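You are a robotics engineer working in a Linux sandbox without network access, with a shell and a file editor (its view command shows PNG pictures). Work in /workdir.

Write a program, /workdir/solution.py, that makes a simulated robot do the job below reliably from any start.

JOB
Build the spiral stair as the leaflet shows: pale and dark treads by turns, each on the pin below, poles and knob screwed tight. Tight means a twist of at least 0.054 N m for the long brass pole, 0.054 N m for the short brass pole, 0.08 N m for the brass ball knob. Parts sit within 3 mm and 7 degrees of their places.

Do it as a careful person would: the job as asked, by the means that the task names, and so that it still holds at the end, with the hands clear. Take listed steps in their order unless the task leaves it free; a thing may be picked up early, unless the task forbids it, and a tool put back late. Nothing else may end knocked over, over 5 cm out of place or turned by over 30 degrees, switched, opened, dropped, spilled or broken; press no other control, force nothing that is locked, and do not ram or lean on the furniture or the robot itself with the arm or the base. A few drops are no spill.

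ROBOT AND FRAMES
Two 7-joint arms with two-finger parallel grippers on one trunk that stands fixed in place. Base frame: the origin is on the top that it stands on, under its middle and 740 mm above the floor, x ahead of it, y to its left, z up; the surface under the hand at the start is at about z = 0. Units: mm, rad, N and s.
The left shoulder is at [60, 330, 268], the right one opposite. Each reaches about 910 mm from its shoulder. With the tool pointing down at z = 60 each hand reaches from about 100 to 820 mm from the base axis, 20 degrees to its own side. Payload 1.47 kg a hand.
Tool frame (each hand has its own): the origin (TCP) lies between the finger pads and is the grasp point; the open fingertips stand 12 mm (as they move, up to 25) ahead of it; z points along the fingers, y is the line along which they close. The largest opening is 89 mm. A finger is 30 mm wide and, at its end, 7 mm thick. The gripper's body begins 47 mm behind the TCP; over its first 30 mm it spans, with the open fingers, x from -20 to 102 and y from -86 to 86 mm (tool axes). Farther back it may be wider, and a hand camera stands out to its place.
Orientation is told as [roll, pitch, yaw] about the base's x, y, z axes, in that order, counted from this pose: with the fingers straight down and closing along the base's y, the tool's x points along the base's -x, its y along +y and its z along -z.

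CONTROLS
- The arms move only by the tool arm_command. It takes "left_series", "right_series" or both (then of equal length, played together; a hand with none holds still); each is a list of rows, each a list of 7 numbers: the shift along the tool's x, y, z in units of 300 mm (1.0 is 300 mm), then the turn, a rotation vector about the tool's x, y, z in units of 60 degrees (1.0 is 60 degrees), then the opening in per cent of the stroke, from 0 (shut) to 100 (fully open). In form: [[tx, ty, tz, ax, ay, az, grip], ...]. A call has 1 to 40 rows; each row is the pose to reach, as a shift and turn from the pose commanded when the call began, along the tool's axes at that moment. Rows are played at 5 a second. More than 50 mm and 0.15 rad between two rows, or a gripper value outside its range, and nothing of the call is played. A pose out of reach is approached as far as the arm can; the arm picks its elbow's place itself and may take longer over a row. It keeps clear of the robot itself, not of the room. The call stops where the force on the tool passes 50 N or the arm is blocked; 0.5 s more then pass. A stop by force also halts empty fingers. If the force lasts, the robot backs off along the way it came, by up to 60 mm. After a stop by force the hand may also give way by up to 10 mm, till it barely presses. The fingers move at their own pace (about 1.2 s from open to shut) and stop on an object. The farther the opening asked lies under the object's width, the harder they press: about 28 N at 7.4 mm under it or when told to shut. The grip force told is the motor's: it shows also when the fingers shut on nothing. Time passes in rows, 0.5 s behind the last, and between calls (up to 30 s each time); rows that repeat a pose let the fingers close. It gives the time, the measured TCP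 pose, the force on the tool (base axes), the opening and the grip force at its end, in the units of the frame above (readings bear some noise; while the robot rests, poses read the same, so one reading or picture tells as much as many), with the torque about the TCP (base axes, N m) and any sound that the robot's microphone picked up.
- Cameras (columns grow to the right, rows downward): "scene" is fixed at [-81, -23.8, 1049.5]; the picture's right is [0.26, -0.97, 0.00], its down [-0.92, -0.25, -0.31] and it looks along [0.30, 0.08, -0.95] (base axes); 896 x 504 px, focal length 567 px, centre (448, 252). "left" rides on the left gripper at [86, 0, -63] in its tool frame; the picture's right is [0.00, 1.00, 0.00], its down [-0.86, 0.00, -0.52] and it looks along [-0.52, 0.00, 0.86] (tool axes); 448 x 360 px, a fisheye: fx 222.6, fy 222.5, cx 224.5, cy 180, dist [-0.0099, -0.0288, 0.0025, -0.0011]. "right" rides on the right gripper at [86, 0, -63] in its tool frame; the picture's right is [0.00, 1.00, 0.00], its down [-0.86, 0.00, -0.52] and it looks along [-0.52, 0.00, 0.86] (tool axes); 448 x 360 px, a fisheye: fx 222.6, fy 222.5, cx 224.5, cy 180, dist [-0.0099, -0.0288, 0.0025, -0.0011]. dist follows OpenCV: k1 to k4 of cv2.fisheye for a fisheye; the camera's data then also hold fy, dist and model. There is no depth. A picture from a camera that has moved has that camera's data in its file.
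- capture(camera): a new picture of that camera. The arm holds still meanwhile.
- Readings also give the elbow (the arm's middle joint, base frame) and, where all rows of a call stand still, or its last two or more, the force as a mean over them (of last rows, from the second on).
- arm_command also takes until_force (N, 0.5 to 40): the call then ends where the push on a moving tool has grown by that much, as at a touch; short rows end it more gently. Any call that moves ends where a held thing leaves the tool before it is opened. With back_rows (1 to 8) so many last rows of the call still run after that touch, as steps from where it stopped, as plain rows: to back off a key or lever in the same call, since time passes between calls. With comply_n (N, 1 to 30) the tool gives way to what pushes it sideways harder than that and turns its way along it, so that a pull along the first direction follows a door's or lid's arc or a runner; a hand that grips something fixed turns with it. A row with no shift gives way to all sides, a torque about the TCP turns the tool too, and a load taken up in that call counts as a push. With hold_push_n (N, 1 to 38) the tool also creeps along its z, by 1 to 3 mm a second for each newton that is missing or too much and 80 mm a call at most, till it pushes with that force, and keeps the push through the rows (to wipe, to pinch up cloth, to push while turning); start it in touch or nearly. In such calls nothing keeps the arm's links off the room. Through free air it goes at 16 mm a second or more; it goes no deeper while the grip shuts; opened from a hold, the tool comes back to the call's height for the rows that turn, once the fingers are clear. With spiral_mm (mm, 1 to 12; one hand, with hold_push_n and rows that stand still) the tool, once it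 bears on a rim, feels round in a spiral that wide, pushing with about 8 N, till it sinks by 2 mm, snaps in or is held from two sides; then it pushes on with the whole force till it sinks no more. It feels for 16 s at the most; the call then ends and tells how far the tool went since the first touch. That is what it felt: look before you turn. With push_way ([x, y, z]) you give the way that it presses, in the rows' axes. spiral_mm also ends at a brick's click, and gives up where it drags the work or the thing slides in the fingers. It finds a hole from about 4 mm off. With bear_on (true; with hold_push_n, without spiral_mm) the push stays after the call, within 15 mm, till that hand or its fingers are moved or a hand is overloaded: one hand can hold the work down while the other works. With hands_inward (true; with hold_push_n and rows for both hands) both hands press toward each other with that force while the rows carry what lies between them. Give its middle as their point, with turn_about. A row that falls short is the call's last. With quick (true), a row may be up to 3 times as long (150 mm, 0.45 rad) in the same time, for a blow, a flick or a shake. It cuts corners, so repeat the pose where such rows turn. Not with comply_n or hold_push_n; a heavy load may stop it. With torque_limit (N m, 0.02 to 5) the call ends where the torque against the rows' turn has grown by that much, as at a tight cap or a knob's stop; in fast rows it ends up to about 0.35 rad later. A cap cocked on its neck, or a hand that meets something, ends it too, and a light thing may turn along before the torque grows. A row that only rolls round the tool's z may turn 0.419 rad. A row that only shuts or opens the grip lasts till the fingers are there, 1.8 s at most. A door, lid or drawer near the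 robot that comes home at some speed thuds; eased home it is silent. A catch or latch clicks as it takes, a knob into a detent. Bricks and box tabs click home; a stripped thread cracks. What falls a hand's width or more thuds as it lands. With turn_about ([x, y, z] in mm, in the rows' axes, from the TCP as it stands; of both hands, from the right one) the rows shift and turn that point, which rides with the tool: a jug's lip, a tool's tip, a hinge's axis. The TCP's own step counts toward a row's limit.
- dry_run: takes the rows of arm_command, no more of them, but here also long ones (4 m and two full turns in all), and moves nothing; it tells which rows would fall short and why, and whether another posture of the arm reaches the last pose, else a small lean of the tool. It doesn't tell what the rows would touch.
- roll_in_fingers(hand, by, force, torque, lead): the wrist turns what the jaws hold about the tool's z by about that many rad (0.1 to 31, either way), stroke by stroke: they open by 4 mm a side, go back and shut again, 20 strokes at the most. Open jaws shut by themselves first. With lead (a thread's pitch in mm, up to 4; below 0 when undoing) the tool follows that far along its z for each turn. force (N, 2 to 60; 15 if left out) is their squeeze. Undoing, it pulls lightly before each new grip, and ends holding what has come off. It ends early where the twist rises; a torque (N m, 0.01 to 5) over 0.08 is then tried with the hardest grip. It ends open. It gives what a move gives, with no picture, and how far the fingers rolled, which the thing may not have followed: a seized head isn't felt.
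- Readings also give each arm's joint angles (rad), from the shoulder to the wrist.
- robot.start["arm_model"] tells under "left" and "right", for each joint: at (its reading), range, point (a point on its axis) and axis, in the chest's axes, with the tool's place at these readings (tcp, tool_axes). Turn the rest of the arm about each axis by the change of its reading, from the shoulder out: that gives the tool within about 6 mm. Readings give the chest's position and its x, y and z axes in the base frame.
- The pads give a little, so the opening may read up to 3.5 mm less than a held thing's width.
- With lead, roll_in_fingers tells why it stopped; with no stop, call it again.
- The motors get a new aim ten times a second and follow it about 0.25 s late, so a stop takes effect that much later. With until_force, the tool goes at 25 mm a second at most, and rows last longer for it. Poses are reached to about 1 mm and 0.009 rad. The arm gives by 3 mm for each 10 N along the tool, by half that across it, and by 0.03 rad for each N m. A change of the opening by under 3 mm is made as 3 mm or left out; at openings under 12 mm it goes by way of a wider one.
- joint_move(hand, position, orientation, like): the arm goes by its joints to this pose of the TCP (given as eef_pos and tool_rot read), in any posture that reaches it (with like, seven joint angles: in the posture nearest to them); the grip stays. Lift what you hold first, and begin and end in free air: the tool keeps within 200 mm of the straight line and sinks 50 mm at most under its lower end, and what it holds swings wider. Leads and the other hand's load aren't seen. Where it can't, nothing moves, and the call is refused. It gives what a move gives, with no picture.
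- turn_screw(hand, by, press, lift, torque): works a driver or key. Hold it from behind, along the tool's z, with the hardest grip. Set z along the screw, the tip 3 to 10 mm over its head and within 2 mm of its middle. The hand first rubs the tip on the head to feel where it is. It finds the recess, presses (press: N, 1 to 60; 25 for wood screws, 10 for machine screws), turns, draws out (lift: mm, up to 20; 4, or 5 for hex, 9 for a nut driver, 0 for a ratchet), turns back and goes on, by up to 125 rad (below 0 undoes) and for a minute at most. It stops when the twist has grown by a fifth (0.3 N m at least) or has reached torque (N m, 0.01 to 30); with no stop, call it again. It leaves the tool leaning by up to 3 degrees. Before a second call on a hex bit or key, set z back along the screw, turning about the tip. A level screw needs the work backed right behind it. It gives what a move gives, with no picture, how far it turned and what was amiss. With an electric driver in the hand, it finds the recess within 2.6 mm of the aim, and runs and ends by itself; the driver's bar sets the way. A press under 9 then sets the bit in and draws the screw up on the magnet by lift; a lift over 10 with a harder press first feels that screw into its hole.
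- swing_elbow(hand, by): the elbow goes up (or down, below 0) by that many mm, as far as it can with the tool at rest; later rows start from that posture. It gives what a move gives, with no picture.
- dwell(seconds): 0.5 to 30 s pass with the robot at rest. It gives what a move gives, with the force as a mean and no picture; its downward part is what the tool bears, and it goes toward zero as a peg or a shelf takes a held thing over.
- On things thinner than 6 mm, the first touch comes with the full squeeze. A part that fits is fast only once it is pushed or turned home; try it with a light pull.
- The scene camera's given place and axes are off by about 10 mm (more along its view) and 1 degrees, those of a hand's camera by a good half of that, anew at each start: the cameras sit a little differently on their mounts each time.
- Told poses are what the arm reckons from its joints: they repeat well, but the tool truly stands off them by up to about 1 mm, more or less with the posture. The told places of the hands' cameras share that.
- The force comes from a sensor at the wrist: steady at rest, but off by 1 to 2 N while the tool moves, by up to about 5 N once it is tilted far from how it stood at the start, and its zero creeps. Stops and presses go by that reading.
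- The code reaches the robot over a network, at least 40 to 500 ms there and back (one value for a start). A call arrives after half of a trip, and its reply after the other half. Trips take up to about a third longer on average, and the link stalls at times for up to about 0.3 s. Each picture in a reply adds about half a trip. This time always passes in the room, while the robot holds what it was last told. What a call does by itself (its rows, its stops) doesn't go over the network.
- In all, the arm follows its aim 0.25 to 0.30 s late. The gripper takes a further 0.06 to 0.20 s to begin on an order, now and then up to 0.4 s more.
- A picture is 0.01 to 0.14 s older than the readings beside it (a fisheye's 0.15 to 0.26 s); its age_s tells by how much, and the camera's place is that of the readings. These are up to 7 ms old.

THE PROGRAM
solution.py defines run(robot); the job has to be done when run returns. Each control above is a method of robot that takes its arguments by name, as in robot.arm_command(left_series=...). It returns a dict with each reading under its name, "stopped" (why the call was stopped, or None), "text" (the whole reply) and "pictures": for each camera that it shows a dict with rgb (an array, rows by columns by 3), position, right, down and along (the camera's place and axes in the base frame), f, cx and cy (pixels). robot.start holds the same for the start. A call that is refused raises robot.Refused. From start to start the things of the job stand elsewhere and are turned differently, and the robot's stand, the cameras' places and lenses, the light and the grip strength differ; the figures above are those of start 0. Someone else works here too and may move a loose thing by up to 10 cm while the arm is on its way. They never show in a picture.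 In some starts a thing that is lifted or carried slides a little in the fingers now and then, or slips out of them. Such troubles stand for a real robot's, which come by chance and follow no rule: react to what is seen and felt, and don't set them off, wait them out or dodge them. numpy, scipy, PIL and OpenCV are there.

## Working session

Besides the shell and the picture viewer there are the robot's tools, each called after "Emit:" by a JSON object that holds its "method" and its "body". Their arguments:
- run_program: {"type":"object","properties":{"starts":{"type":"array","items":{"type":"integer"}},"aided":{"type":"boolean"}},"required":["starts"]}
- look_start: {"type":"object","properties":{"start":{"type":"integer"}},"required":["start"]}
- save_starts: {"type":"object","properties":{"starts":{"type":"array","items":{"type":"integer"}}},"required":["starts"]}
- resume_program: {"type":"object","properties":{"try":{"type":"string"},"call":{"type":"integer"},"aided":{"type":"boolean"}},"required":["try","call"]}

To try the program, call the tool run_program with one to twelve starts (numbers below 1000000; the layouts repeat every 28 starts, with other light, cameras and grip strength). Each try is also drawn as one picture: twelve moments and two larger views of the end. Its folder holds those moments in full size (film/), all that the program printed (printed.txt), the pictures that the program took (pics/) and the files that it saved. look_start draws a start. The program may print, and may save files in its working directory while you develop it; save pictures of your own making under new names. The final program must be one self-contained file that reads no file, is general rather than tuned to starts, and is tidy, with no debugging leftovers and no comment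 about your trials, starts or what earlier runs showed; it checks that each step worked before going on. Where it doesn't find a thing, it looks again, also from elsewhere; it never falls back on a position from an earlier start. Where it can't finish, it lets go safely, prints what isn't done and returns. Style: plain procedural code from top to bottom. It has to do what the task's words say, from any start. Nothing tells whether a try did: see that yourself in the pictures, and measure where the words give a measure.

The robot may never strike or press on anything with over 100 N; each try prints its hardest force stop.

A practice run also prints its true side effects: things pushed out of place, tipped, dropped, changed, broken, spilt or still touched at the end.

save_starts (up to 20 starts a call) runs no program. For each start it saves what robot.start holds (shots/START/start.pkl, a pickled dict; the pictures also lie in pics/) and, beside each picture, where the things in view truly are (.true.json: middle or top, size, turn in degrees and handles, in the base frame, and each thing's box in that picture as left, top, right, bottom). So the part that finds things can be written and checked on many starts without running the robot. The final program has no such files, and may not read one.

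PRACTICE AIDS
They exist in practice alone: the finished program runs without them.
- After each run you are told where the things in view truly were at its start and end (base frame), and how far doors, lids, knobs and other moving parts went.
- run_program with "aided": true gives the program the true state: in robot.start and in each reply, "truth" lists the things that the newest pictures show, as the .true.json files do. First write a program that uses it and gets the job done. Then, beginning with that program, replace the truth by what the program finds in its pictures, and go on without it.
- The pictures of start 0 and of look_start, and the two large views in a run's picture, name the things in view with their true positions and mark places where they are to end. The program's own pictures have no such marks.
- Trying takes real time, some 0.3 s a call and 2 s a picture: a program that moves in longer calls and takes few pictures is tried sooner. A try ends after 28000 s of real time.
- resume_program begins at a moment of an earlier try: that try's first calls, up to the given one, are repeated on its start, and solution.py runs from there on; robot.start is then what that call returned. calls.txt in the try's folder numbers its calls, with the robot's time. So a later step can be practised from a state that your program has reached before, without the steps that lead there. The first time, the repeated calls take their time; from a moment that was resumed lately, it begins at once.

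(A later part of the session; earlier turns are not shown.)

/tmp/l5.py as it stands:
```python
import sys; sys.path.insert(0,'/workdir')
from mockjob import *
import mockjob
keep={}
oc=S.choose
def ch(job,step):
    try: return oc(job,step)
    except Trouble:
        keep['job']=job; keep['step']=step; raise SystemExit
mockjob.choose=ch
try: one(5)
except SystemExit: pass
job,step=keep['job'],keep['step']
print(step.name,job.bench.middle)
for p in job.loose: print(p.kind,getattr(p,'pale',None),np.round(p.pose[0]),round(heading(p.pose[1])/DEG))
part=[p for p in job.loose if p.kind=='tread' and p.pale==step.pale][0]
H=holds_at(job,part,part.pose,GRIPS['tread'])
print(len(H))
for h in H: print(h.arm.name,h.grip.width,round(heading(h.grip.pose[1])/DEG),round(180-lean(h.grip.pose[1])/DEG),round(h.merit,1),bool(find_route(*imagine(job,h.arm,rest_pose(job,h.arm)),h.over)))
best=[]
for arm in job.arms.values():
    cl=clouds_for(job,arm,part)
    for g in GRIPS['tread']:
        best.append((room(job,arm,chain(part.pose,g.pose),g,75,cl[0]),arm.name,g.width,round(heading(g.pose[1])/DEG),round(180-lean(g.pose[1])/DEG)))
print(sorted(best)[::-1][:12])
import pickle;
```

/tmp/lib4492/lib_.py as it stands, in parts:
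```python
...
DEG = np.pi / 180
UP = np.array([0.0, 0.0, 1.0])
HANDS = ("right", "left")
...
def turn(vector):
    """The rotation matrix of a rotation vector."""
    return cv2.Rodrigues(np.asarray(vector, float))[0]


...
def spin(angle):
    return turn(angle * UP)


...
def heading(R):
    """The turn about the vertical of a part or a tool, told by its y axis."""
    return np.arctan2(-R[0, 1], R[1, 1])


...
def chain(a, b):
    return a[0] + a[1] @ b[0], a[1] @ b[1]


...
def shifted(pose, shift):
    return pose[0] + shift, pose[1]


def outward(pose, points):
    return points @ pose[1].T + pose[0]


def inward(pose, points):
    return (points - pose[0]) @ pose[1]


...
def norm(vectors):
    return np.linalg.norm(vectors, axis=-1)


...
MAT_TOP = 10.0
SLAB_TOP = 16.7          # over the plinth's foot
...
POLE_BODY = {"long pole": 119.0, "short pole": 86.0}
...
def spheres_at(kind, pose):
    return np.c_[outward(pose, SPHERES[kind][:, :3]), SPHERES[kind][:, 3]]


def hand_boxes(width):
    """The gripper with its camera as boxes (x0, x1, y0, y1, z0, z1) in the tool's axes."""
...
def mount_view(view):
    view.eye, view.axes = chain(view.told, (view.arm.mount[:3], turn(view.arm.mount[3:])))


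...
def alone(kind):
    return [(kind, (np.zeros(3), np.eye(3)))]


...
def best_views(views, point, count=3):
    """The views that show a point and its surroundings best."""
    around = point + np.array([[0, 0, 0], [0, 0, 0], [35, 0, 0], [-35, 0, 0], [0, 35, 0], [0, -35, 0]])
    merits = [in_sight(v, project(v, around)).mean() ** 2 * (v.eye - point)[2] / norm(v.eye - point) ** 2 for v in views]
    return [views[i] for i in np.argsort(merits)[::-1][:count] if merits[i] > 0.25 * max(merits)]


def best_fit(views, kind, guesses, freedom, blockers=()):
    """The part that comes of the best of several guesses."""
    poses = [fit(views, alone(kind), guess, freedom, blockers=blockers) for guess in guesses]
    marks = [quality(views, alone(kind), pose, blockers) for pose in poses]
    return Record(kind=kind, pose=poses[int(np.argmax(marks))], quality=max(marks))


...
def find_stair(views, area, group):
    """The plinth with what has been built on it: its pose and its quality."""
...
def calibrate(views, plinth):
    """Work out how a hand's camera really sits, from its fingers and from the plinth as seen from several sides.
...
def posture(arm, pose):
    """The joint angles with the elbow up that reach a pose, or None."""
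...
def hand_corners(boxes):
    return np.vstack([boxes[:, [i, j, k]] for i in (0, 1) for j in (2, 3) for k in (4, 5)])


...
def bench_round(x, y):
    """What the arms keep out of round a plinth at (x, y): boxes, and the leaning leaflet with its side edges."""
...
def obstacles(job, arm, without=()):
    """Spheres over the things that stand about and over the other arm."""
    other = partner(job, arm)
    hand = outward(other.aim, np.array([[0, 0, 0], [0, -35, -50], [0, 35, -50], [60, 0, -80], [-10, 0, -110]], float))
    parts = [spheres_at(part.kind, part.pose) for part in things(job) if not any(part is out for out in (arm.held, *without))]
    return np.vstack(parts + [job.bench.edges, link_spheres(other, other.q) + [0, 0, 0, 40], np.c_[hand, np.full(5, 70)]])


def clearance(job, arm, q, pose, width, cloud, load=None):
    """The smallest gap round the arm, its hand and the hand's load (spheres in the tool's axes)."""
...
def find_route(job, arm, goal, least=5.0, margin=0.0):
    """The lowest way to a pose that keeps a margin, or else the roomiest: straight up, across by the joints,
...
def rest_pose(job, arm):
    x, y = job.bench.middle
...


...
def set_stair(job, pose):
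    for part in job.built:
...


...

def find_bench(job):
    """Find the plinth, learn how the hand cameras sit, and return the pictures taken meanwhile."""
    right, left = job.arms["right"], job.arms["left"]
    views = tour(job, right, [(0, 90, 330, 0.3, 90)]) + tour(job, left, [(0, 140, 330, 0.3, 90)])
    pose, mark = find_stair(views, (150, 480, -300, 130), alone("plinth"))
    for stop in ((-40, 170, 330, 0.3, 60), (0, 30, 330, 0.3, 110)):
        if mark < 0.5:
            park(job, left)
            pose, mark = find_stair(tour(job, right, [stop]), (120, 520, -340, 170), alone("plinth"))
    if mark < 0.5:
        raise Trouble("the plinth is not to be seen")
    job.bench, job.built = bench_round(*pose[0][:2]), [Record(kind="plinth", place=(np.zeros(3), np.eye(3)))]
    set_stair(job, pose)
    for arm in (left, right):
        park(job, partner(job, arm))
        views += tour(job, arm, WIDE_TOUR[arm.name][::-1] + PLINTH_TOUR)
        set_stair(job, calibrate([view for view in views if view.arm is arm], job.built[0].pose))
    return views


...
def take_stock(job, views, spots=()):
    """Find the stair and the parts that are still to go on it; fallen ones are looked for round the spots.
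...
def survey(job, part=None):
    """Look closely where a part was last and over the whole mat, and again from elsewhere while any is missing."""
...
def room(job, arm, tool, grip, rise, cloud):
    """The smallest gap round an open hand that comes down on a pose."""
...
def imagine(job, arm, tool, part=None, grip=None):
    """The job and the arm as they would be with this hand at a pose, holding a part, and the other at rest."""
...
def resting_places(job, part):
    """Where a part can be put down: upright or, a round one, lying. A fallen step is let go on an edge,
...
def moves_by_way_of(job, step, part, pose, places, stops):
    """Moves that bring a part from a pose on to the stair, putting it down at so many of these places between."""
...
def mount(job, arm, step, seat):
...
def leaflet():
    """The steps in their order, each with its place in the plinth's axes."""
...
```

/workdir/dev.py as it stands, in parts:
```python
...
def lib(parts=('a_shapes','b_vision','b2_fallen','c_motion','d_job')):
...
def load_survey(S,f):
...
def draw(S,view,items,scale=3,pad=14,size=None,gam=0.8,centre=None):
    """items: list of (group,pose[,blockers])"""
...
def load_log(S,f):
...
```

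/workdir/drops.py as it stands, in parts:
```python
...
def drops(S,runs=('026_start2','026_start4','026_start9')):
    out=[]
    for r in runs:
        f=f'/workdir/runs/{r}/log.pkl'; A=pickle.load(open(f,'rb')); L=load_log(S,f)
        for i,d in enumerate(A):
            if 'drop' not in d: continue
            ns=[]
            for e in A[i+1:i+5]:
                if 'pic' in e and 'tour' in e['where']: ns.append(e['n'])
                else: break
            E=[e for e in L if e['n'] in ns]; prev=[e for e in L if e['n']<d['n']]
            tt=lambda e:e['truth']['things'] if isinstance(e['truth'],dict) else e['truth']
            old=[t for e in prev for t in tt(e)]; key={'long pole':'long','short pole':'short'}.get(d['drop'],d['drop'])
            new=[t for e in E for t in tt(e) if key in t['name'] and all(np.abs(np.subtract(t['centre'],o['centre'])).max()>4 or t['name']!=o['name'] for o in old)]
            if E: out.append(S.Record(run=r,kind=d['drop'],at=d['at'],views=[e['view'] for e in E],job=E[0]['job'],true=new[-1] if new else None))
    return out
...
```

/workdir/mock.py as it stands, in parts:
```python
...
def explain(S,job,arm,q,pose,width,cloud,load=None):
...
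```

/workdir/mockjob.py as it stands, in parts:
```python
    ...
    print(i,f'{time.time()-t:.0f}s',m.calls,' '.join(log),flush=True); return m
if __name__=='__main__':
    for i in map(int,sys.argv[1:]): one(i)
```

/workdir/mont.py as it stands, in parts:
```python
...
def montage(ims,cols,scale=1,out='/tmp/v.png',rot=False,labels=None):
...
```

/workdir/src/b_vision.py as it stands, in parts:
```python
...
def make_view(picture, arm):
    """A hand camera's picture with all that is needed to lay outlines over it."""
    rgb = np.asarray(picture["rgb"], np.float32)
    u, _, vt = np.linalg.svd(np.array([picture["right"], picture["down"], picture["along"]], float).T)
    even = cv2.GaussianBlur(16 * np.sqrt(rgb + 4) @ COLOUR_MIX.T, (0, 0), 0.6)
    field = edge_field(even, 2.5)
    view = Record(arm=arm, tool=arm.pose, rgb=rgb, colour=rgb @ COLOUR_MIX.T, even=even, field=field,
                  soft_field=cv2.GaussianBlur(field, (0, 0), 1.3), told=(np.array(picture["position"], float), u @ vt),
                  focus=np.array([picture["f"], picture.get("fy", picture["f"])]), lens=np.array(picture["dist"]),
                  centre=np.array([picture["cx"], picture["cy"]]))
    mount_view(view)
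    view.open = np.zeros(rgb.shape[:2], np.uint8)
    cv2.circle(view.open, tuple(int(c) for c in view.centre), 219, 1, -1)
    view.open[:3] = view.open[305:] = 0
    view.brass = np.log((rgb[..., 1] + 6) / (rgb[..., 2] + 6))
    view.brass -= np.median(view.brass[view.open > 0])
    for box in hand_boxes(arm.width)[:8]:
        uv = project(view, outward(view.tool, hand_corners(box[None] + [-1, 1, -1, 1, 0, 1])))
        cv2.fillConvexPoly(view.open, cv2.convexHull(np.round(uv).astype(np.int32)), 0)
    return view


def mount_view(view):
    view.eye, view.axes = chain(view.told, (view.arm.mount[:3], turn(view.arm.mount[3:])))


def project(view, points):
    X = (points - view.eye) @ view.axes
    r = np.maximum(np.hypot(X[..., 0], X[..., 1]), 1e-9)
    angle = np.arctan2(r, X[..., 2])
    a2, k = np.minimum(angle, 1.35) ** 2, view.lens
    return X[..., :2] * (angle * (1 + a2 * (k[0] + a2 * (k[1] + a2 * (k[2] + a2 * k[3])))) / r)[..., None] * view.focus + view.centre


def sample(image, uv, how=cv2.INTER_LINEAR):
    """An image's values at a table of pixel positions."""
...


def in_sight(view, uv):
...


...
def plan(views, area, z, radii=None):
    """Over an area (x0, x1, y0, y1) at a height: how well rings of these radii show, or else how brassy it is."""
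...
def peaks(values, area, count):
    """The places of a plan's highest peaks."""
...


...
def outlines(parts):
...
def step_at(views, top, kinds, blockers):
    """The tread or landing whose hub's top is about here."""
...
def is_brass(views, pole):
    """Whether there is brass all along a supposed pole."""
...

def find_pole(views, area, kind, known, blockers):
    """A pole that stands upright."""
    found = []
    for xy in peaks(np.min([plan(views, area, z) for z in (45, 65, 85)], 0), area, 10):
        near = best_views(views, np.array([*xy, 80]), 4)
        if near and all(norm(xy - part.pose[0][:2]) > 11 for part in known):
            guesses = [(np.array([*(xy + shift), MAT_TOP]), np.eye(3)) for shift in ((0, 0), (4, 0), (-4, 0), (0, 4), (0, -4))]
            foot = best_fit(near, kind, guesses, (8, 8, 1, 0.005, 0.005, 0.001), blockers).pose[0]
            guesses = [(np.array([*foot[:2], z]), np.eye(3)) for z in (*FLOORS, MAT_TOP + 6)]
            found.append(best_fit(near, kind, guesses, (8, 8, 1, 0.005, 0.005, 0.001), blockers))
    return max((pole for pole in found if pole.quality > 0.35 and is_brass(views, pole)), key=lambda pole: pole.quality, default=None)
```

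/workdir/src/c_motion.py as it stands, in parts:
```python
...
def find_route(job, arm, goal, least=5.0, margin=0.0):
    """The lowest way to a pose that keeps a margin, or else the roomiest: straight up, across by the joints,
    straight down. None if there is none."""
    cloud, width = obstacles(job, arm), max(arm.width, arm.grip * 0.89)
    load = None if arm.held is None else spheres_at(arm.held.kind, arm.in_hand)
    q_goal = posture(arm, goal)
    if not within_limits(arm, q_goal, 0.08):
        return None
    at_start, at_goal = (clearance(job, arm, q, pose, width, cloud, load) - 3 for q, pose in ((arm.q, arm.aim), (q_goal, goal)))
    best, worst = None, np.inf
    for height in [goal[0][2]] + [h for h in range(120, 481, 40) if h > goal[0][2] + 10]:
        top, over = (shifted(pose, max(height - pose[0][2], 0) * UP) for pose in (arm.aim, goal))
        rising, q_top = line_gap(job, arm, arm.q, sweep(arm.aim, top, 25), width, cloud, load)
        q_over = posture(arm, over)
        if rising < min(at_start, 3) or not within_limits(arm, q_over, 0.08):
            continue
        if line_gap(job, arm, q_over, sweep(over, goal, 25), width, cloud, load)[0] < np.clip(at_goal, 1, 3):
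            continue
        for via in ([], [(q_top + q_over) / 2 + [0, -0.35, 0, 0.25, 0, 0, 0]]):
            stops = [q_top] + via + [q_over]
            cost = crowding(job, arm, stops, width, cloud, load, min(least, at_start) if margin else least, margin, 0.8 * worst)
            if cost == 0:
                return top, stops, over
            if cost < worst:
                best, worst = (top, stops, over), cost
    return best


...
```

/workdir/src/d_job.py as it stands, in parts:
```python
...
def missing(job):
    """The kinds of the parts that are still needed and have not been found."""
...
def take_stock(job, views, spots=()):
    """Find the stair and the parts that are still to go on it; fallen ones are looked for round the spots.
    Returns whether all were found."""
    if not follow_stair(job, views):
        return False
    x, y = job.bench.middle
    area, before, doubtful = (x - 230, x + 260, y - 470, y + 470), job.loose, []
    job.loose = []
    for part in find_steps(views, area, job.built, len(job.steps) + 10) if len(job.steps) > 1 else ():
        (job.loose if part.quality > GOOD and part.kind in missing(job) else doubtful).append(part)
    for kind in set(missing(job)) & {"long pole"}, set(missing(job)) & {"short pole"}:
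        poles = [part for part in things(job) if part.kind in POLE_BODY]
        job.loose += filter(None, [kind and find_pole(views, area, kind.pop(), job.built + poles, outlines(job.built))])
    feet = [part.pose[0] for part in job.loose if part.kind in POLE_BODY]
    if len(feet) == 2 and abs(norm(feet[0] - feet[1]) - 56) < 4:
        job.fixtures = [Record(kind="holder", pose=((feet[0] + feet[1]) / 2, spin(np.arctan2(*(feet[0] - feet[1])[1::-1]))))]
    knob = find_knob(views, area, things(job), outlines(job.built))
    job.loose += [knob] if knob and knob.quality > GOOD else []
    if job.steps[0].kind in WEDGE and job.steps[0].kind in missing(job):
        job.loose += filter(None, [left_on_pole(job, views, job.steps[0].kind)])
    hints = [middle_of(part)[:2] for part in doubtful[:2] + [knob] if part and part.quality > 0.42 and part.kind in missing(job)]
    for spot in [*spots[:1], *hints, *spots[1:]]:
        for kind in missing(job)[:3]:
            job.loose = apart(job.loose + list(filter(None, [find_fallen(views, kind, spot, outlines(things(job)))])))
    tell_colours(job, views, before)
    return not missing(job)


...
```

```bash
cd /workdir; cat >> /tmp/l5.py <<'E'
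places=resting_places(job,part); print(len(places))
for hold in H:
    arm,grip=hold.arm,hold.grip; c=[0,0,0,0,0]
    for goal in places:
        tool=chain(goal,grip.pose); over=shifted(tool,75*UP)
        if not arm.side*(tool[0][1]-job.bench.middle[1])<200: continue
        c[0]+=1
        if not room(job,arm,tool,grip,90,hold.clouds[0])>5: continue
        c[1]+=1
        if not find_route(*imagine(job,arm,hold.over,part,grip),over): continue
        c[2]+=1
        if not find_route(*imagine(job,arm,over),rest_pose(job,arm)): continue
        c[3]+=1
        if moves_by_way_of(job,step,part,goal,places,0): c[4]+=1
    print(c)
    j,a=imagine(job,arm,hold.over,part,grip)
    print(mock.explain(S,j,a,a.q,a.aim,40,obstacles(j,a)),clearance(j,a,a.q,a.aim,40,obstacles(j,a),spheres_at('tread',a.in_hand)), a.q)
    for dz in (0,20,40,80,120,160):
        p=shifted(a.aim,dz*UP); q=posture(a,p); print(dz,q is not None and (np.round(q,2),mock.explain(S,j,a,q,p,40,obstacles(j,a)),round(clearance(j,a,q,p,40,obstacles(j,a),spheres_at('tread',a.in_hand)),1)))
E
python /tmp/l5.py | tail -n +11
```

```text
40
[28, 12, 0, 0, 0]
{'hand_self': 15} 5.639113033775132 [-0.85271596 -0.55926918  0.          2.90517752  0.33196132  1.43138141
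 -2.77106697]
0 (array([-0.85, -0.56,  0.  ,  2.91,  0.33,  1.43, -2.77]), {'hand_self': 15}, np.float64(5.6))
20 (array([-0.86, -0.61,  0.  ,  2.87,  0.32,  1.51, -2.75]), {'hand_self': 12}, np.float64(2.4))
40 (array([-0.87, -0.66,  0.  ,  2.84,  0.32,  1.59, -2.73]), {'hand_self': 13}, np.float64(2.2))
80 (array([-0.88, -0.72,  0.  ,  2.76,  0.32,  1.73, -2.7 ]), {'hand_self': 6}, np.float64(2.4))
120 (array([-0.89, -0.75,  0.  ,  2.66,  0.32,  1.86, -2.66]), {'hand_self': 0}, np.float64(0.4))
160 (array([-0.9 , -0.77,  0.  ,  2.55,  0.32,  1.97, -2.64]), {'hand_self': 8}, np.float64(-8.4))
[31, 15, 0, 0, 0]
{'hand_self': 13} 5.639113033775118 [-0.64407063 -0.43878236  0.          2.81726569  0.24667889  1.42836614
 -2.87594727]
0 (array([-0.64, -0.44,  0.  ,  2.82,  0.25,  1.43, -2.88]), {'hand_self': 13}, np.float64(5.6))
20 (array([-0.65, -0.49,  0.  ,  2.79,  0.24,  1.51, -2.86]), {'hand_self': 9}, np.float64(2.4))
40 (array([-0.65, -0.53,  0.  ,  2.76,  0.24,  1.58, -2.85]), {'hand_self': 8}, np.float64(2.2))
80 (array([-0.66, -0.6 ,  0.  ,  2.68,  0.24,  1.72, -2.82]), {'hand_self': 19}, np.float64(2.4))
120 (array([-0.67, -0.64,  0.  ,  2.59,  0.24,  1.85, -2.8 ]), {'hand_self': 16}, np.float64(6.0))
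160 (array([-0.68, -0.65,  0.  ,  2.48,  0.24,  1.97, -2.77]), {'hand_self': 13}, np.float64(-8.4))
[31, 20, 0, 0, 0]
{'hand_self': 1} 0.8754253483698591 [-0.5505135  -0.78793236  0.          2.96027068  0.20709236  1.38176364
 -2.74422492]
0 (array([-0.55, -0.79,  0.  ,  2.96,  0.21,  1.38, -2.74]), {'hand_self': 1}, np.float64(0.9))
20 (array([-0.56, -0.83,  0.  ,  2.92,  0.2 ,  1.46, -2.73]), {'hand_self': -3}, np.float64(-2.7))
40 (array([-0.56, -0.86,  0.  ,  2.87,  0.2 ,  1.54, -2.72]), {'hand_self': -5}, np.float64(-5.2))
80 (array([-0.57, -0.89,  0.  ,  2.77,  0.2 ,  1.67, -2.7 ]), {'hand_self': 3}, np.float64(2.4))
120 (array([-0.58, -0.89,  0.  ,  2.66,  0.2 ,  1.78, -2.69]), {'hand_self': 14}, np.float64(6.0))
160 (array([-0.58, -0.88,  0.  ,  2.54,  0.2 ,  1.89, -2.67]), {'hand_self': 11}, np.float64(-8.4))
```

```bash
cd /workdir; python - <<'E'
import re
p='src/c_motion.py'; s=open(p).read()
s=s.replace("min(least, at_start) if margin else least, margin","min(least, max(at_start, 0)), margin")
open(p,'w').write(s)
E
python mockjob.py 5
```

```text
5 21s 471 l0 r0 r0 l-45 l0 r0 r0>r0(7s) r45 l0 rB145>r-15 r30 l20>l0 r80>r45 r45 l58>l0
```

```bash
cd /workdir; ls runs | tail -12; cat /tmp/ff.py 2>/dev/null | head -40; python - <<'E'
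import pickle
for r in ['025_start0','025_start1','025_start3','025_start15','026_start2','026_start4','026_start9']:
    L=pickle.load(open(f'runs/{r}/log.pkl','rb'))
    print(r,len(L),[ (e['n'],e['where'][-2][:4]) for e in L if 'pic' in e and 'tour' in e['where']][:16])
E
```

```text
022_start0
023_start0
023_start1
023_start2
024_start0
025_start0
025_start1
025_start15
025_start3
026_start2
026_start4
026_start9
import os; os.environ['OMP_NUM_THREADS']='1'; os.environ['OPENBLAS_NUM_THREADS']='1'
import sys; sys.path.insert(0,'/workdir')
from drops import *
cv2.setNumThreads(1)
S=lib(('a_shapes','b_vision','b2_fallen','c_motion','d_job')); D=drops(S); res={}
MID={'tread':[28,15.4,32.4],'landing':[28,27.5,35],'long pole':[0,0,64],'short pole':[0,0,47.5],'knob':[0,0,15.5]}
for i in map(int,sys.argv[2:]):
    d=D[i]; t=time.time(); known=S.outlines(S.things(d.job))+[(r.kind,r.pose) for j,r in res.items() if D[j].run==d.run and r.quality>.5]
    spot=d.at[0][:2] if np.hypot(*(d.at[0][:2]-d.true['centre'][:2]))<90 else np.array(d.true['centre'][:2])+25
    r=res[i]=S.find_fallen(d.views,d.kind,spot,known)
    print(i,d.kind,f'{time.time()-t:.0f}s q{r.quality:.2f}',np.round(S.outward(r.pose,np.array(MID[d.kind]))-d.true['centre']),round(np.arccos(r.pose[1][2,2])/S.DEG),d.true['tilt'],flush=True)
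pickle.dump({i:(r.kind,r.pose,r.quality) for i,r in res.items()},open(f'/tmp/ff{sys.argv[1]}.pkl','wb'))
025_start0 30 [(3, 'tour'), (9, 'tour'), (15, 'tour'), (19, 'tour'), (23, 'tour'), (26, 'tour'), (32, 'tour'), (39, 'tour'), (42, 'tour'), (46, 'tour'), (49, 'tour'), (55, 'tour')]
025_start1 136 [(3, 'tour'), (6, 'tour'), (12, 'tour'), (16, 'tour'), (19, 'tour'), (22, 'tour'), (28, 'tour'), (35, 'tour'), (38, 'tour'), (42, 'tour'), (45, 'tour'), (51, 'tour'), (271, 'tour'), (275, 'tour'), (278, 'tour'), (285, 'tour')]
025_start3 130 [(3, 'tour'), (6, 'tour'), (12, 'tour'), (16, 'tour'), (19, 'tour'), (22, 'tour'), (28, 'tour'), (35, 'tour'), (38, 'tour'), (42, 'tour'), (45, 'tour'), (51, 'tour'), (169, 'tour'), (173, 'tour'), (176, 'tour'), (183, 'tour')]
025_start15 42 [(3, 'tour'), (9, 'tour'), (15, 'tour'), (19, 'tour'), (23, 'tour'), (26, 'tour'), (32, 'tour'), (39, 'tour'), (42, 'tour'), (46, 'tour'), (49, 'tour'), (55, 'tour')]
026_start2 84 [(3, 'tour'), (6, 'tour'), (12, 'tour'), (16, 'tour'), (19, 'tour'), (22, 'tour'), (28, 'tour'), (35, 'tour'), (38, 'tour'), (42, 'tour'), (45, 'tour'), (51, 'tour'), (76, 'tour'), (79, 'tour'), (82, 'tour'), (86, 'tour')]
026_start4 79 [(3, 'tour'), (6, 'tour'), (12, 'tour'), (16, 'tour'), (19, 'tour'), (22, 'tour'), (28, 'tour'), (35, 'tour'), (38, 'tour'), (42, 'tour'), (45, 'tour'), (51, 'tour'), (74, 'tour'), (77, 'tour'), (80, 'tour'), (84, 'tour')]
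026_start9 80 [(4, 'tour'), (7, 'tour'), (13, 'tour'), (17, 'tour'), (20, 'tour'), (23, 'tour'), (29, 'tour'), (36, 'tour'), (39, 'tour'), (43, 'tour'), (46, 'tour'), (52, 'tour'), (76, 'tour'), (79, 'tour'), (82, 'tour'), (86, 'tour')]
```

```bash
cd /workdir; ls runs/*/survey.pkl runs/*/log.pkl | tr '\n' ' '; cat > ts.py <<'E'
"""offline test of take_stock on logs"""
import os; os.environ['OMP_NUM_THREADS']='1'; os.environ['OPENBLAS_NUM_THREADS']='1'
import sys; sys.path.insert(0,'/workdir')
from dev import *
cv2.setNumThreads(1)
S=lib(); from lib_ import *
MID={'tread':[28,15.4,32.4],'landing':[28,27.5,35],'long pole':[0,0,64],'short pole':[0,0,47.5],'knob':[0,0,15.5]}
def tt(e): return e['truth']['things'] if isinstance(e['truth'],dict) else e['truth']
def report(job,T):
    out=[]
    for p in job.loose:
        c=outward(p.pose,np.array(MID[p.kind],float)); key=p.kind.split()[0]
        t=min((t for t in T if key in t['name']),key=lambda t:norm(c-t['centre']),default=None)
        e=norm(c-t['centre']) if t else 99; bad=e>4 or (p.kind=='tread' and p.pale!=('pale' in t['name']))
        out.append(f"{p.kind[:2]}{p.quality:.2f}"+(f"!!{e:.0f}" if bad else ''))
    return ' '.join(out)
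def first(r):
    L=load_log(S,f'/workdir/runs/{r}/log.pkl'); n=0
    while 'find_bench' in L[n]['where']:
        n+=1
        if n==len(L): n-=1; break
    job=L[n]['job']; job.loose=[]; job.built=job.built[:1]; job.fixtures=[]; job.steps=leaflet(); V=[]
    for e in L[:n]:
        e['view'].arm=job.arms[e['hand']]; mount_view(e['view']); V.append(e['view'])
    t=time.time(); ok=take_stock(job,V); print(r,len(V),ok,f'{time.time()-t:.0f}s',len(job.fixtures),report(job,[t for e in L[:n] for t in tt(e)]),flush=True)
def survey_pkl(r):
    V,T,arms=load_survey(S,f'/workdir/runs/{r}/survey.pkl'); T=T['things'] if isinstance(T,dict) else T
    pose,mark=find_stair(V[:2],(150,480,-300,130),alone('plinth'))
    job=Record(arms=arms,bench=bench_round(*pose[0][:2]),built=[Record(kind='plinth',place=(np.zeros(3),np.eye(3)))],loose=[],fixtures=[],steps=leaflet()); set_stair(job,pose)
    for h in ('left','right'): set_stair(job,calibrate([v for v in V if v.arm.name==h],job.built[0].pose))
    t=time.time(); ok=take_stock(job,V); print(r,len(V),ok,f'{time.time()-t:.0f}s',len(job.fixtures),report(job,T),flush=True)
if __name__=='__main__':
    for r in sys.argv[1:]: (first if os.path.exists(f'/workdir/runs/{r}/log.pkl') else survey_pkl)(r)
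E
(python ts.py 025_start0 025_start1 025_start3 025_start15 > /tmp/a.txt 2>&1 & python ts.py 026_start2 026_start4 026_start9 > /tmp/b.txt 2>&1; wait); cat /tmp/a.txt /tmp/b.txt
```

```text
runs/016_start5/survey.pkl runs/017_start18/survey.pkl runs/019_start0/survey.pkl runs/019_start11/survey.pkl runs/019_start15/survey.pkl runs/019_start17/survey.pkl runs/019_start27/survey.pkl runs/019_start8/survey.pkl runs/020_start0/log.pkl runs/021_start0/log.pkl runs/022_start0/log.pkl runs/023_start0/log.pkl runs/023_start1/log.pkl runs/023_start2/log.pkl runs/024_start0/log.pkl runs/025_start0/log.pkl runs/025_start1/log.pkl runs/025_start15/log.pkl runs/025_start3/log.pkl runs/026_start2/log.pkl runs/026_start4/log.pkl runs/026_start9/log.pkl 025_start0 12 True 17s 1 tr0.82 tr0.81 tr0.81 tr0.79 tr0.76 tr0.74 tr0.72 tr0.71 tr0.71 tr0.70 la0.70 tr0.65 lo0.53 sh0.47!!17 kn0.63
025_start1 12 True 17s 1 tr0.87 tr0.84 tr0.83 tr0.83 tr0.83 tr0.81 tr0.80 tr0.77 tr0.75 tr0.74 la0.68 tr0.67 lo0.62 sh0.52 kn0.76
025_start3 12 True 15s 1 tr0.91 tr0.85 tr0.83 tr0.81 tr0.78 tr0.78 tr0.75!!5 tr0.75 tr0.74 la0.73 tr0.72 tr0.69 lo0.55 sh0.50 kn0.78
025_start15 12 True 15s 1 tr0.87 tr0.87 tr0.81 tr0.79 tr0.79 tr0.74!!4 tr0.74 tr0.73 tr0.68 tr0.66 la0.64 tr0.57 lo0.60 sh0.53 kn0.79
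026_start2 12 True 16s 1 tr0.89 tr0.83 tr0.81 tr0.81 tr0.76 tr0.76 tr0.75 tr0.74 la0.72 tr0.71 tr0.70 tr0.69 lo0.57 sh0.53 kn0.72
026_start4 12 True 16s 1 tr0.89 tr0.82 tr0.82 tr0.81 tr0.81 tr0.80 tr0.80 tr0.79 tr0.78 la0.74 tr0.70 tr0.70 lo0.53 sh0.46 kn0.69
026_start9 12 True 16s 1 tr0.91 tr0.85 tr0.85 tr0.84 tr0.83 tr0.79 tr0.76 tr0.73 tr0.71 tr0.69 tr0.69 la0.62 lo0.58 sh0.50 kn0.68
```

```bash
cd /workdir; cat > /tmp/p.py <<'E'
import sys; sys.path.insert(0,'/workdir')
from ts import *
import ts
for r in sys.argv[1:]:
    L=load_log(S,f'/workdir/runs/{r}/log.pkl'); n=12
    job=L[n]['job']; V=[]
    for e in L[:n]:
        e['view'].arm=job.arms[e['hand']]; mount_view(e['view']); V.append(e['view'])
    T=[t for e in L[:n] for t in tt(e)]
    for kind in POLE_BODY:
        t=[t for t in T if kind.split()[0] in t['name']][-1]; c=np.array(t['centre'],float)
        near=best_views(V,np.array([*c[:2],80]),4); o=[]
        for k2 in POLE_BODY:
          o.append(k2[0])
          for z in (0,10,16,26.7):
            f=best_fit(near,k2,[(np.array([*c[:2],z]),np.eye(3))],(8,8,1,.005,.005,.001)); o.append(f'{f.pose[0][2]:.1f}:{f.quality:.2f}')
        print(r,kind,c[2]-MID[kind][2],len(near),' '.join(o))
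E
python /tmp/p.py 025_start0 025_start1 025_start3 025_start15 026_start2 026_start4 026_start9
```

```text
025_start0 long pole 10.0 2 l 0.4:0.47 9.2:0.52 15.4:0.45 26.4:0.42 s 0.1:0.27 10.0:0.35 16.0:0.36 26.8:0.49
025_start0 short pole 10.5 3 l -0.1:0.32 10.0:0.35 16.2:0.36 27.1:0.40 s 0.5:0.37 9.5:0.42 15.6:0.38 27.3:0.47
025_start1 long pole 10.0 3 l 0.6:0.54 9.6:0.62 15.6:0.54 26.7:0.50 s -0.0:0.36 10.0:0.45 16.3:0.50 27.1:0.56
025_start1 short pole 10.5 3 l -0.1:0.30 10.1:0.31 15.7:0.29 27.0:0.31 s 0.1:0.44 10.0:0.52 15.2:0.50 27.0:0.41
025_start3 long pole 10.0 3 l 0.7:0.48 8.7:0.55 15.0:0.48 26.4:0.53 s 0.1:0.35 9.9:0.37 15.9:0.43 26.8:0.53
025_start3 short pole 10.5 3 l -0.1:0.33 9.9:0.32 15.9:0.31 26.5:0.37 s 0.5:0.43 10.1:0.50 14.9:0.47 26.7:0.45
025_start15 long pole 10.0 2 l 0.1:0.49 9.2:0.60 15.3:0.52 26.5:0.45 s -0.1:0.34 10.1:0.36 15.7:0.37 27.3:0.50
025_start15 short pole 10.5 3 l -0.3:0.35 10.0:0.38 16.0:0.40 27.2:0.44 s -0.1:0.43 9.5:0.53 14.8:0.49 26.9:0.47
026_start2 long pole 10.0 3 l -0.1:0.48 8.7:0.57 15.3:0.50 26.6:0.49 s 0.1:0.38 9.6:0.39 16.0:0.45 26.8:0.57
026_start2 short pole 10.5 3 l -0.4:0.36 10.0:0.33 16.5:0.37 26.1:0.37 s 0.3:0.47 9.9:0.53 15.5:0.39 26.8:0.43
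026_start4 long pole 10.0 3 l -0.3:0.45 9.6:0.53 15.5:0.48 27.0:0.47 s -0.0:0.37 10.0:0.39 16.0:0.44 26.8:0.56
026_start4 short pole 10.5 3 l -0.3:0.32 10.1:0.30 15.7:0.32 27.0:0.30 s 0.3:0.39 9.3:0.47 15.5:0.44 27.3:0.39
026_start9 long pole 10.0 3 l -0.0:0.44 9.8:0.58 15.7:0.54 26.5:0.48 s 0.1:0.37 10.0:0.41 15.9:0.42 26.9:0.52
026_start9 short pole 10.5 3 l 0.1:0.31 10.1:0.31 15.8:0.32 27.1:0.31 s -0.3:0.35 9.9:0.49 14.8:0.45 26.7:0.39
```

```bash
cd /workdir; python - <<'E'
p='src/b_vision.py'; s=open(p).read()
a=s.index('def find_pole(')
s=s[:a]+'''def find_pole(views, area, kind, built, poles):
    """A pole that stands upright on the mat or on the plinth, other than these."""
    found = []
    for xy in peaks(np.min([plan(views, area, z) for z in (45, 65, 85)], 0), area, 10):
        near = best_views(views, np.array([*xy, 80]), 4)
        floor = MAT_TOP + SLAB_TOP * (abs(inward(built[0].pose, np.array([*xy, MAT_TOP]))).max() < 80)
        if near and all(norm(xy - part.pose[0][:2]) > 11 for part in built + poles):
            guesses = [(np.array([*(xy + shift), floor]), np.eye(3)) for shift in ((0, 0), (4, 0), (-4, 0), (0, 4), (0, -4))]
            found.append(best_fit(near, kind, guesses, (8, 8, 0.3, 0.005, 0.005, 0.001), outlines(built)))
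    return max((pole for pole in found if pole.quality > 0.3 and is_brass(views, pole)), key=lambda pole: pole.quality, default=None)
'''
open(p,'w').write(s)
p='src/d_job.py'; s=open(p).read()
a=s.index('    for kind in set(missing(job)) & {"long pole"}'); b=s.index('    feet = [part.pose[0]')
s=s[:a]+'''    for kind in POLE_BODY:
        if kind in missing(job):
            poles = [part for part in job.loose if part.kind in POLE_BODY]
            job.loose += filter(None, [find_pole(views, area, kind, job.built, poles)])
'''+s[b:]
open(p,'w').write(s)
E
cat >> ts.py <<'E'
E
python - <<'E'
p='/workdir/ts.py'; s=open(p).read()
s=s.replace("if __name__=='__main__':","""def later(r):
    L=load_log(S,f'/workdir/runs/{r}/log.pkl'); G=[]; prev=False
    for e in L:
        now='survey' in e['where']
        if now and not prev: G.append([])
        if now: G[-1].append(e)
        prev=now
    for g in G:
        job=g[0]['job']; job.steps=leaflet()[-g[0]['state']['nsteps']:]; V=[e['view'] for e in g]
        for p in job.loose: p.seen=True
        t=time.time(); ok=take_stock(job,V); print(r,g[0]['n'],len(V),ok,f'{time.time()-t:.0f}s',len(job.steps),report(job,[t for e in g for t in tt(e)]),flush=True)
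if __name__=='__main__' and sys.argv[1]=='later':
    for r in sys.argv[2:]: later(r)
elif __name__=='__main__':""")
open(p,'w').write(s)
E
(python ts.py 025_start0 025_start15 026_start2 016_start5 017_start18 019_start0 019_start11 > /tmp/a.txt 2>&1 & (python ts.py later 025_start1 025_start3; python ts.py 019_start15 019_start17 019_start27 019_start8) > /tmp/b.txt 2>&1; wait); cat /tmp/a.txt /tmp/b.txt
```

```text
025_start0 12 True 16s 1 tr0.82 tr0.81 tr0.81 tr0.79 tr0.76 tr0.74 tr0.72 tr0.71 tr0.71 tr0.70 la0.70 tr0.65 lo0.52 sh0.42 kn0.63
025_start15 12 True 16s 1 tr0.87 tr0.87 tr0.81 tr0.79 tr0.79 tr0.74!!4 tr0.74 tr0.73 tr0.68 tr0.66 la0.64 tr0.57 lo0.59 sh0.53 kn0.79
026_start2 12 True 16s 1 tr0.89 tr0.83 tr0.81 tr0.81 tr0.76 tr0.76 tr0.75 tr0.74 la0.72 tr0.71 tr0.70 tr0.69 lo0.56 sh0.53 kn0.72
016_start5 11 True 16s 0 tr0.88 tr0.85 tr0.83 tr0.79 tr0.79 tr0.78 tr0.76!!5 tr0.74 tr0.69 la0.69 tr0.68 tr0.66 lo0.56 sh0.66!!76 kn0.78
017_start18 11 False 15s 1 tr0.84 tr0.84 tr0.82!!2 tr0.77 tr0.77 tr0.75 tr0.73 tr0.70 tr0.69 tr0.61 tr0.61!!125 lo0.54 sh0.45 kn0.59
019_start0 11 True 16s 1 tr0.83 tr0.82 tr0.81 tr0.81 tr0.79 tr0.73 tr0.72 tr0.71 la0.71 tr0.71 tr0.67 tr0.65 lo0.54 sh0.44 kn0.63
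019_start11 11 True 15s 1 tr0.87 tr0.85 tr0.83 tr0.83 tr0.79 tr0.79 tr0.79!!5 tr0.79 tr0.73 tr0.72 tr0.72 la0.63 lo0.58 sh0.51 kn0.80
025_start1 271 6 True 15s 9 tr0.87 tr0.82 tr0.81 tr0.78 tr0.75 tr0.75 la0.67 sh0.51 kn0.72
025_start1 595 5 True 14s 1 kn0.72
025_start1 722 5 True 13s 1 kn0.74
025_start1 828 6 True 14s 1 kn0.71
025_start1 935 18 True 19s 1 kn0.82
025_start1 1093 6 True 14s 1 kn0.76
025_start1 1201 6 True 14s 1 kn0.76
025_start3 169 12 True 18s 11 tr0.88 tr0.88 tr0.80 tr0.80 tr0.78 la0.73 tr0.70 tr0.68 tr0.65!!5 sh0.50 kn0.81
025_start3 540 27 True 19s 1 kn0.81
025_start3 676 5 True 14s 1 kn0.69
025_start3 823 5 True 14s 1 kn0.73
025_start3 927 5 True 14s 1 kn0.74
019_start15 11 True 16s 1 tr0.88 tr0.87 tr0.79 tr0.79 tr0.79 tr0.76 tr0.74 tr0.73 tr0.71 tr0.69 la0.63!!4 tr0.56 lo0.60 sh0.53 kn0.81
019_start17 11 False 17s 0 tr0.90 tr0.83 tr0.82 tr0.82 tr0.80 tr0.80 tr0.75 tr0.72 tr0.72 tr0.69 la0.65 tr0.62 sh0.47 kn0.65
019_start27 11 True 17s 1 tr0.89 tr0.86 tr0.85 tr0.83 tr0.81 tr0.78 tr0.77 tr0.74 tr0.72 tr0.70 la0.70 tr0.63 lo0.59 sh0.53 kn0.73
019_start8 11 True 16s 1 tr0.92 tr0.89 tr0.81 tr0.81 tr0.81 tr0.81 tr0.78 tr0.75 tr0.74 la0.71 tr0.70 tr0.67 lo0.60 sh0.52 kn0.81
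```

```bash
cd /workdir; cat > /tmp/p.py <<'E'
import sys; sys.path.insert(0,'/workdir')
from ts import *
def prep(r):
    V,T,arms=load_survey(S,f'/workdir/runs/{r}/survey.pkl'); T=T['things'] if isinstance(T,dict) else T
    pose,mark=find_stair(V[:2],(150,480,-300,130),alone('plinth'))
    job=Record(arms=arms,bench=bench_round(*pose[0][:2]),built=[Record(kind='plinth',place=(np.zeros(3),np.eye(3)))],loose=[],fixtures=[],steps=leaflet()); set_stair(job,pose)
    for h in ('left','right'): set_stair(job,calibrate([v for v in V if v.arm.name==h],job.built[0].pose))
    return job,V,T
if __name__=='__main__':
  ims=[];lab=[]
  job,V,T=prep('016_start5'); take_stock(job,V); p=[p for p in job.loose if p.kind=='short pole'][0]; print(p.pose[0],[ (t['name'],t['centre']) for t in T if 'pole' in t['name']][-2:])
  for v in best_views(V,p.pose[0]+70*UP,4): ims.append(draw(S,v,[(alone(p.kind),p.pose)],size=300,pad=30)); lab.append('s5')
  job,V,T=prep('019_start17'); t=[t for t in T if 'long' in t['name']][-1]; c=np.array(t['centre'],float); near=best_views(V,np.array([*c[:2],80]),4)
  f=best_fit(near,'long pole',[(np.array([*c[:2],10]),np.eye(3))],(8,8,.3,.005,.005,.001)); print(f.quality,is_brass(V,f),c,peaks(np.min([plan(V,(95,585,-500,480),z) for z in (45,65,85)],0),(95,585,-500,480),10))
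  for v in near: ims.append(draw(S,v,[(alone('long pole'),f.pose)],size=300,pad=30)); lab.append('l17')
  job,V,T=prep('017_start18'); take_stock(job,V); t=[t for t in T if 'landing' in t['name']][-1]; print(t)
  p=[p for p in job.loose if p.kind=='tread'][-1]; print(p.pose[0],heading(p.pose[1])/DEG)
  for v in best_views(V,p.pose[0],4): ims.append(draw(S,v,[(alone(p.kind),p.pose)],size=300,pad=30)); lab.append('t18')
  montage(ims,4,1,labels=lab)
E
python /tmp/p.py
```

```text
[458.21043286 167.86280926  10.02641423] [('long brass pole', [438.0, 165.0, 74.0]), ('short brass pole', [382.0, 165.0, 58.0])]
0.5192026470545292 False [438. 265.  74.] [[ 381.5  265. ]
 [ 437.   265. ]
 [ 173.  -479. ]
 [ 150.5 -396.5]
 [ 180.5 -455. ]
 [ 161.  -488. ]
 [ 156.5 -185. ]
 [ 504.5 -434. ]
 [ 123.5 -399.5]
 [ 143.  -180.5]]
{'name': 'railed landing', 'centre': [282.0, -330.0, 45.0], 'size': [80.0, 79.0, 71.0], 'yaw': 179.0, 'tilt': 0, 'foot_top_z': [10.0, 81.0]}
[ 309.24030378 -302.36673547    9.76213292] 179.5137046090735
```

View /tmp/v.png

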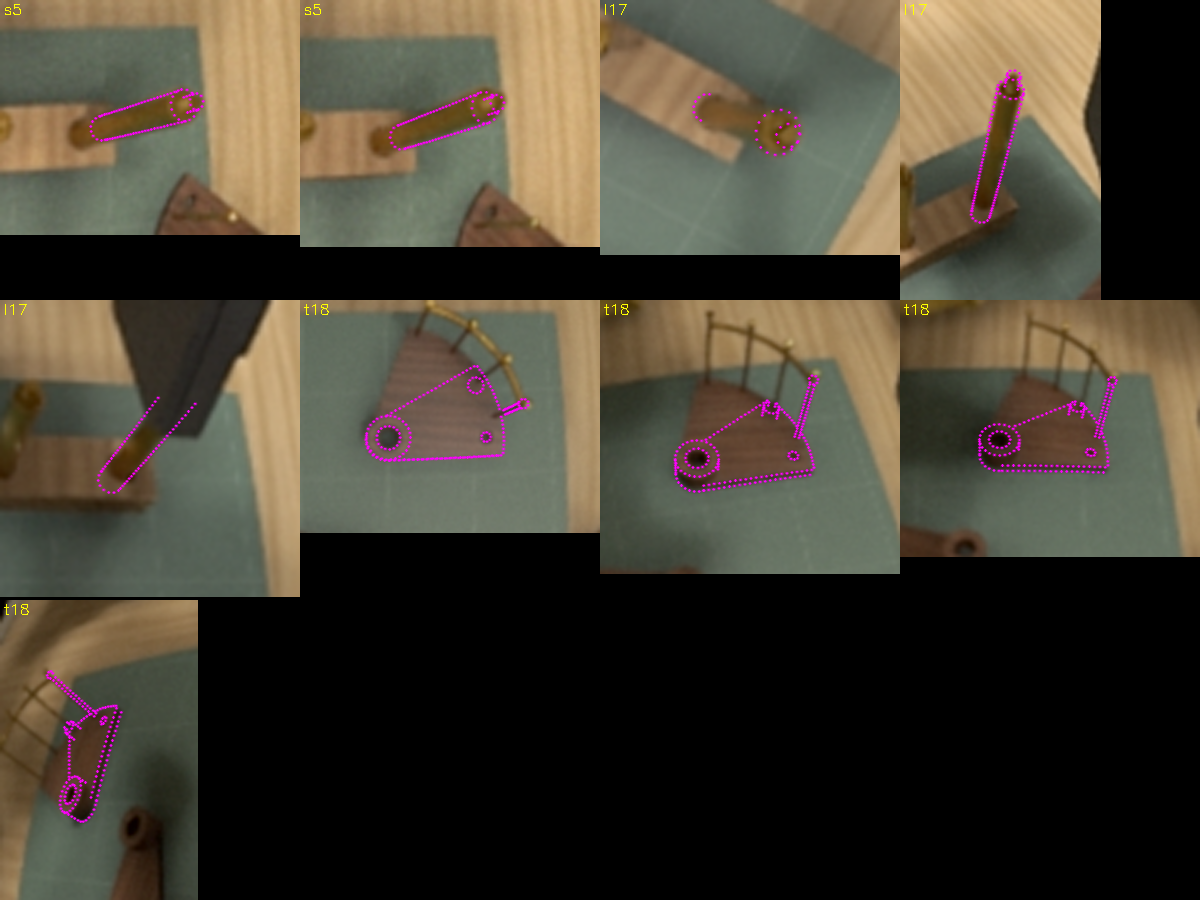

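```bash
cd /workdir; python - <<'E'
p='src/b_vision.py'; s=open(p).read()
old=s[s.index('    mount_view(view)\n    view.open = np.zeros'):s.index('def project(')]
new='''    mount_view(view)
    view.brass = np.log((rgb[..., 1] + 6) / (rgb[..., 2] + 6))
    view.brass -= np.median(view.brass[view.open > 0])
    return view


def mount_view(view):
    """Set where the camera was, and which of its pixels show something other than the hand."""
    view.eye, view.axes = chain(view.told, (view.arm.mount[:3], turn(view.arm.mount[3:])))
    view.open = np.zeros(view.rgb.shape[:2], np.uint8)
    cv2.circle(view.open, tuple(int(c) for c in view.centre), 219, 1, -1)
    view.open[:3] = view.open[305:] = 0
    for box in hand_boxes(view.width)[:8]:
        uv = project(view, outward(view.tool, hand_corners(box[None] + [-1, 1, -1, 1, 0, 1])))
        cv2.fillConvexPoly(view.open, cv2.convexHull(np.round(uv).astype(np.int32)), 0)


'''
s=s.replace(old,new).replace("view = Record(arm=arm, tool=arm.pose, rgb=rgb,","view = Record(arm=arm, tool=arm.pose, width=arm.width, rgb=rgb,")
open(p,'w').write(s)
E
cat > sets.py <<'E'
"""all first surveys with truth, calibrated"""
from ts import *
def prep(r):
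    if os.path.exists(f'/workdir/runs/{r}/survey.pkl'):
        V,T,arms=load_survey(S,f'/workdir/runs/{r}/survey.pkl'); T=T['things'] if isinstance(T,dict) else T
    else:
        L=[e for e in load_log(S,f'/workdir/runs/{r}/log.pkl') if 'find_bench' in e['where']]
        arms={h:Record(name=h,mount=np.zeros(6)) for h in HANDS}; V=[]
        for e in L: e['view'].arm=arms[e['hand']]; mount_view(e['view']); V.append(e['view'])
        T=[t for e in L if e['truth'] for t in tt(e)]
    pose,mark=find_stair(V[:2],(150,480,-300,130),alone('plinth'))
    job=Record(arms=arms,bench=bench_round(*pose[0][:2]),built=[Record(kind='plinth',place=(np.zeros(3),np.eye(3)))],loose=[],fixtures=[],steps=leaflet()); set_stair(job,pose)
    for h in ('left','right'): set_stair(job,calibrate([v for v in V if v.arm.name==h],job.built[0].pose))
    U=[]
    for t in T:
        if not any(t['name']==u['name'] and norm(np.subtract(t['centre'],u['centre']))<5 for u in U): U.append(t)
    return job,V,U
RUNS='016_start5 017_start18 019_start0 019_start11 019_start15 019_start17 019_start27 019_start8 025_start0 025_start1 025_start3 025_start15 026_start2 026_start4 026_start9'.split()
E
cat > /tmp/p.py <<'E'
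import sys; sys.path.insert(0,'/workdir')
from sets import *
for r in RUNS[int(sys.argv[1])::2]:
    job,V,T=prep(r); o=[]
    for t in T:
        c=np.array(t['centre'],float)
        if 'tread' in t['name'] or 'landing' in t['name']:
            k='tread' if 'tread' in t['name'] else 'landing'; R=spin(t['yaw']*DEG); p=c-R@MID[k]
            q=[step_at(V,p+17*UP,(kk,),outlines(job.built)).quality for kk in ('tread','landing')]
            o.append((k,q[0],q[1]))
        if 'pole' in t['name']:
            k=t['name'].replace(' brass',''); axis=np.array([*c[:2],10])+np.linspace(25,POLE_BODY[k]-5,10)[:,None]*UP; vals=[]
            for view in best_views(V,axis[5],4):
                uv=project(view,axis); v=sample(cv2.dilate(cv2.blur(view.brass,(3,3)),np.ones((3,3))),uv[None])[0]; vals.append(np.where(in_sight(view,uv),v,np.nan))
            print('  ',k,len(vals),np.round(np.nanmedian(vals,1),2),np.round(np.nanmin(vals,1),2))
    d=[q1-q0 for k,q0,q1 in o if k=='tread']
    print(r,'tread min',round(min(q0 for k,q0,q1 in o if k=='tread'),2),'max(l-t) on treads',round(max(d),2),'landing',[(round(q0,2),round(q1,2)) for k,q0,q1 in o if k=='landing'],flush=True)
E
(python /tmp/p.py 0 > /tmp/a.txt 2>&1 & python /tmp/p.py 1 > /tmp/b.txt 2>&1; wait); cat /tmp/a.txt /tmp/b.txt | grep -v Warn | sed 's/np.float64//g'
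```

```text
   long pole 3 [0.76 0.77 1.21] [0.72 0.71 1.11]
   short pole 3 [0.47 0.46 1.11] [0.37 0.38 0.99]
016_start5 tread min 0.66 max(l-t) on treads -0.32 landing [((0.54), (0.69))]
   long pole 2 [0.49 1.14] [0.43 0.97]
   short pole 3 [0.73 0.94 1.12] [0.7  0.85 0.94]
019_start0 tread min 0.66 max(l-t) on treads -0.28 landing [((0.61), (0.7))]
   long pole 2 [0.46 1.18] [0.42 1.05]
   short pole 4 [1.04 0.9  1.28 1.27] [0.88 0.83 1.11 1.17]
019_start15 tread min 0.56 max(l-t) on treads -0.25 landing [((0.58), (0.66))]
   long pole 2 [0.48 1.17] [0.46 1.1 ]
   short pole 3 [1.16 0.96 1.24] [1.1  0.9  1.14]
019_start27 tread min 0.56 max(l-t) on treads -0.3 landing [((0.59), (0.68))]
   long pole 2 [0.52 1.16] [0.47 0.97]
   short pole 3 [0.73 0.94 1.09] [0.7  0.82 0.91]
025_start0 tread min 0.64 max(l-t) on treads -0.27 landing [((0.62), (0.69))]
   long pole 3 [0.45 1.07 0.95] [0.4  0.96 0.93]
   short pole 3 [0.64 0.86 0.8 ] [0.62 0.83 0.73]
025_start3 tread min 0.7 max(l-t) on treads -0.32 landing [((0.56), (0.73))]
   long pole 2 [0.45 1.09] [0.41 0.95]
   short pole 3 [0.71 0.86 0.89] [0.71 0.82 0.76]
026_start2 tread min 0.69 max(l-t) on treads -0.34 landing [((0.55), (0.72))]
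   long pole 3 [0.39 1.08 1.07] [0.38 0.98 0.76]
   short pole 3 [0.98 0.84 0.93] [0.69 0.73 0.88]
026_start9 tread min 0.69 max(l-t) on treads -0.33 landing [((0.48), (0.62))]
   long pole 2 [0.46 1.23] [0.41 1.  ]
   short pole 3 [0.91 0.92 1.21] [0.77 0.86 1.05]
017_start18 tread min 0.54 max(l-t) on treads -0.22 landing [((0.61), (0.6))]
   long pole 3 [0.47 1.17 1.26] [0.41 1.04 1.19]
   short pole 4 [1.07 0.95 1.2  1.35] [0.64 0.84 1.04 1.22]
019_start11 tread min 0.72 max(l-t) on treads -0.3 landing [((0.6), (0.63))]
   long pole 2 [0.45 1.1 ] [0.42 0.97]
   short pole 3 [0.73 0.85 0.78] [0.73 0.82 0.65]
019_start17 tread min 0.62 max(l-t) on treads -0.29 landing [((0.58), (0.66))]
   long pole 3 [0.45 1.19 1.1 ] [0.41 1.07 0.98]
   short pole 3 [1.14 0.92 0.83] [0.82 0.86 0.76]
019_start8 tread min 0.7 max(l-t) on treads -0.37 landing [((0.55), (0.71))]
   long pole 3 [0.52 0.94 1.14] [0.48 0.84 1.06]
   short pole 3 [0.98 0.63 0.98] [0.56 0.53 0.86]
025_start1 tread min 0.73 max(l-t) on treads -0.34 landing [((0.5), (0.67))]
   long pole 2 [0.48 1.26] [0.45 1.08]
   short pole 3 [0.93 1.03 1.25] [0.56 0.92 1.1 ]
025_start15 tread min 0.57 max(l-t) on treads -0.27 landing [((0.57), (0.67))]
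   long pole 3 [0.44 1.05 1.  ] [0.4  0.98 0.93]
   short pole 4 [0.71 0.85 0.79 1.12] [0.68 0.79 0.71 1.04]
026_start4 tread min 0.7 max(l-t) on treads -0.34 landing [((0.49), (0.74))]
```

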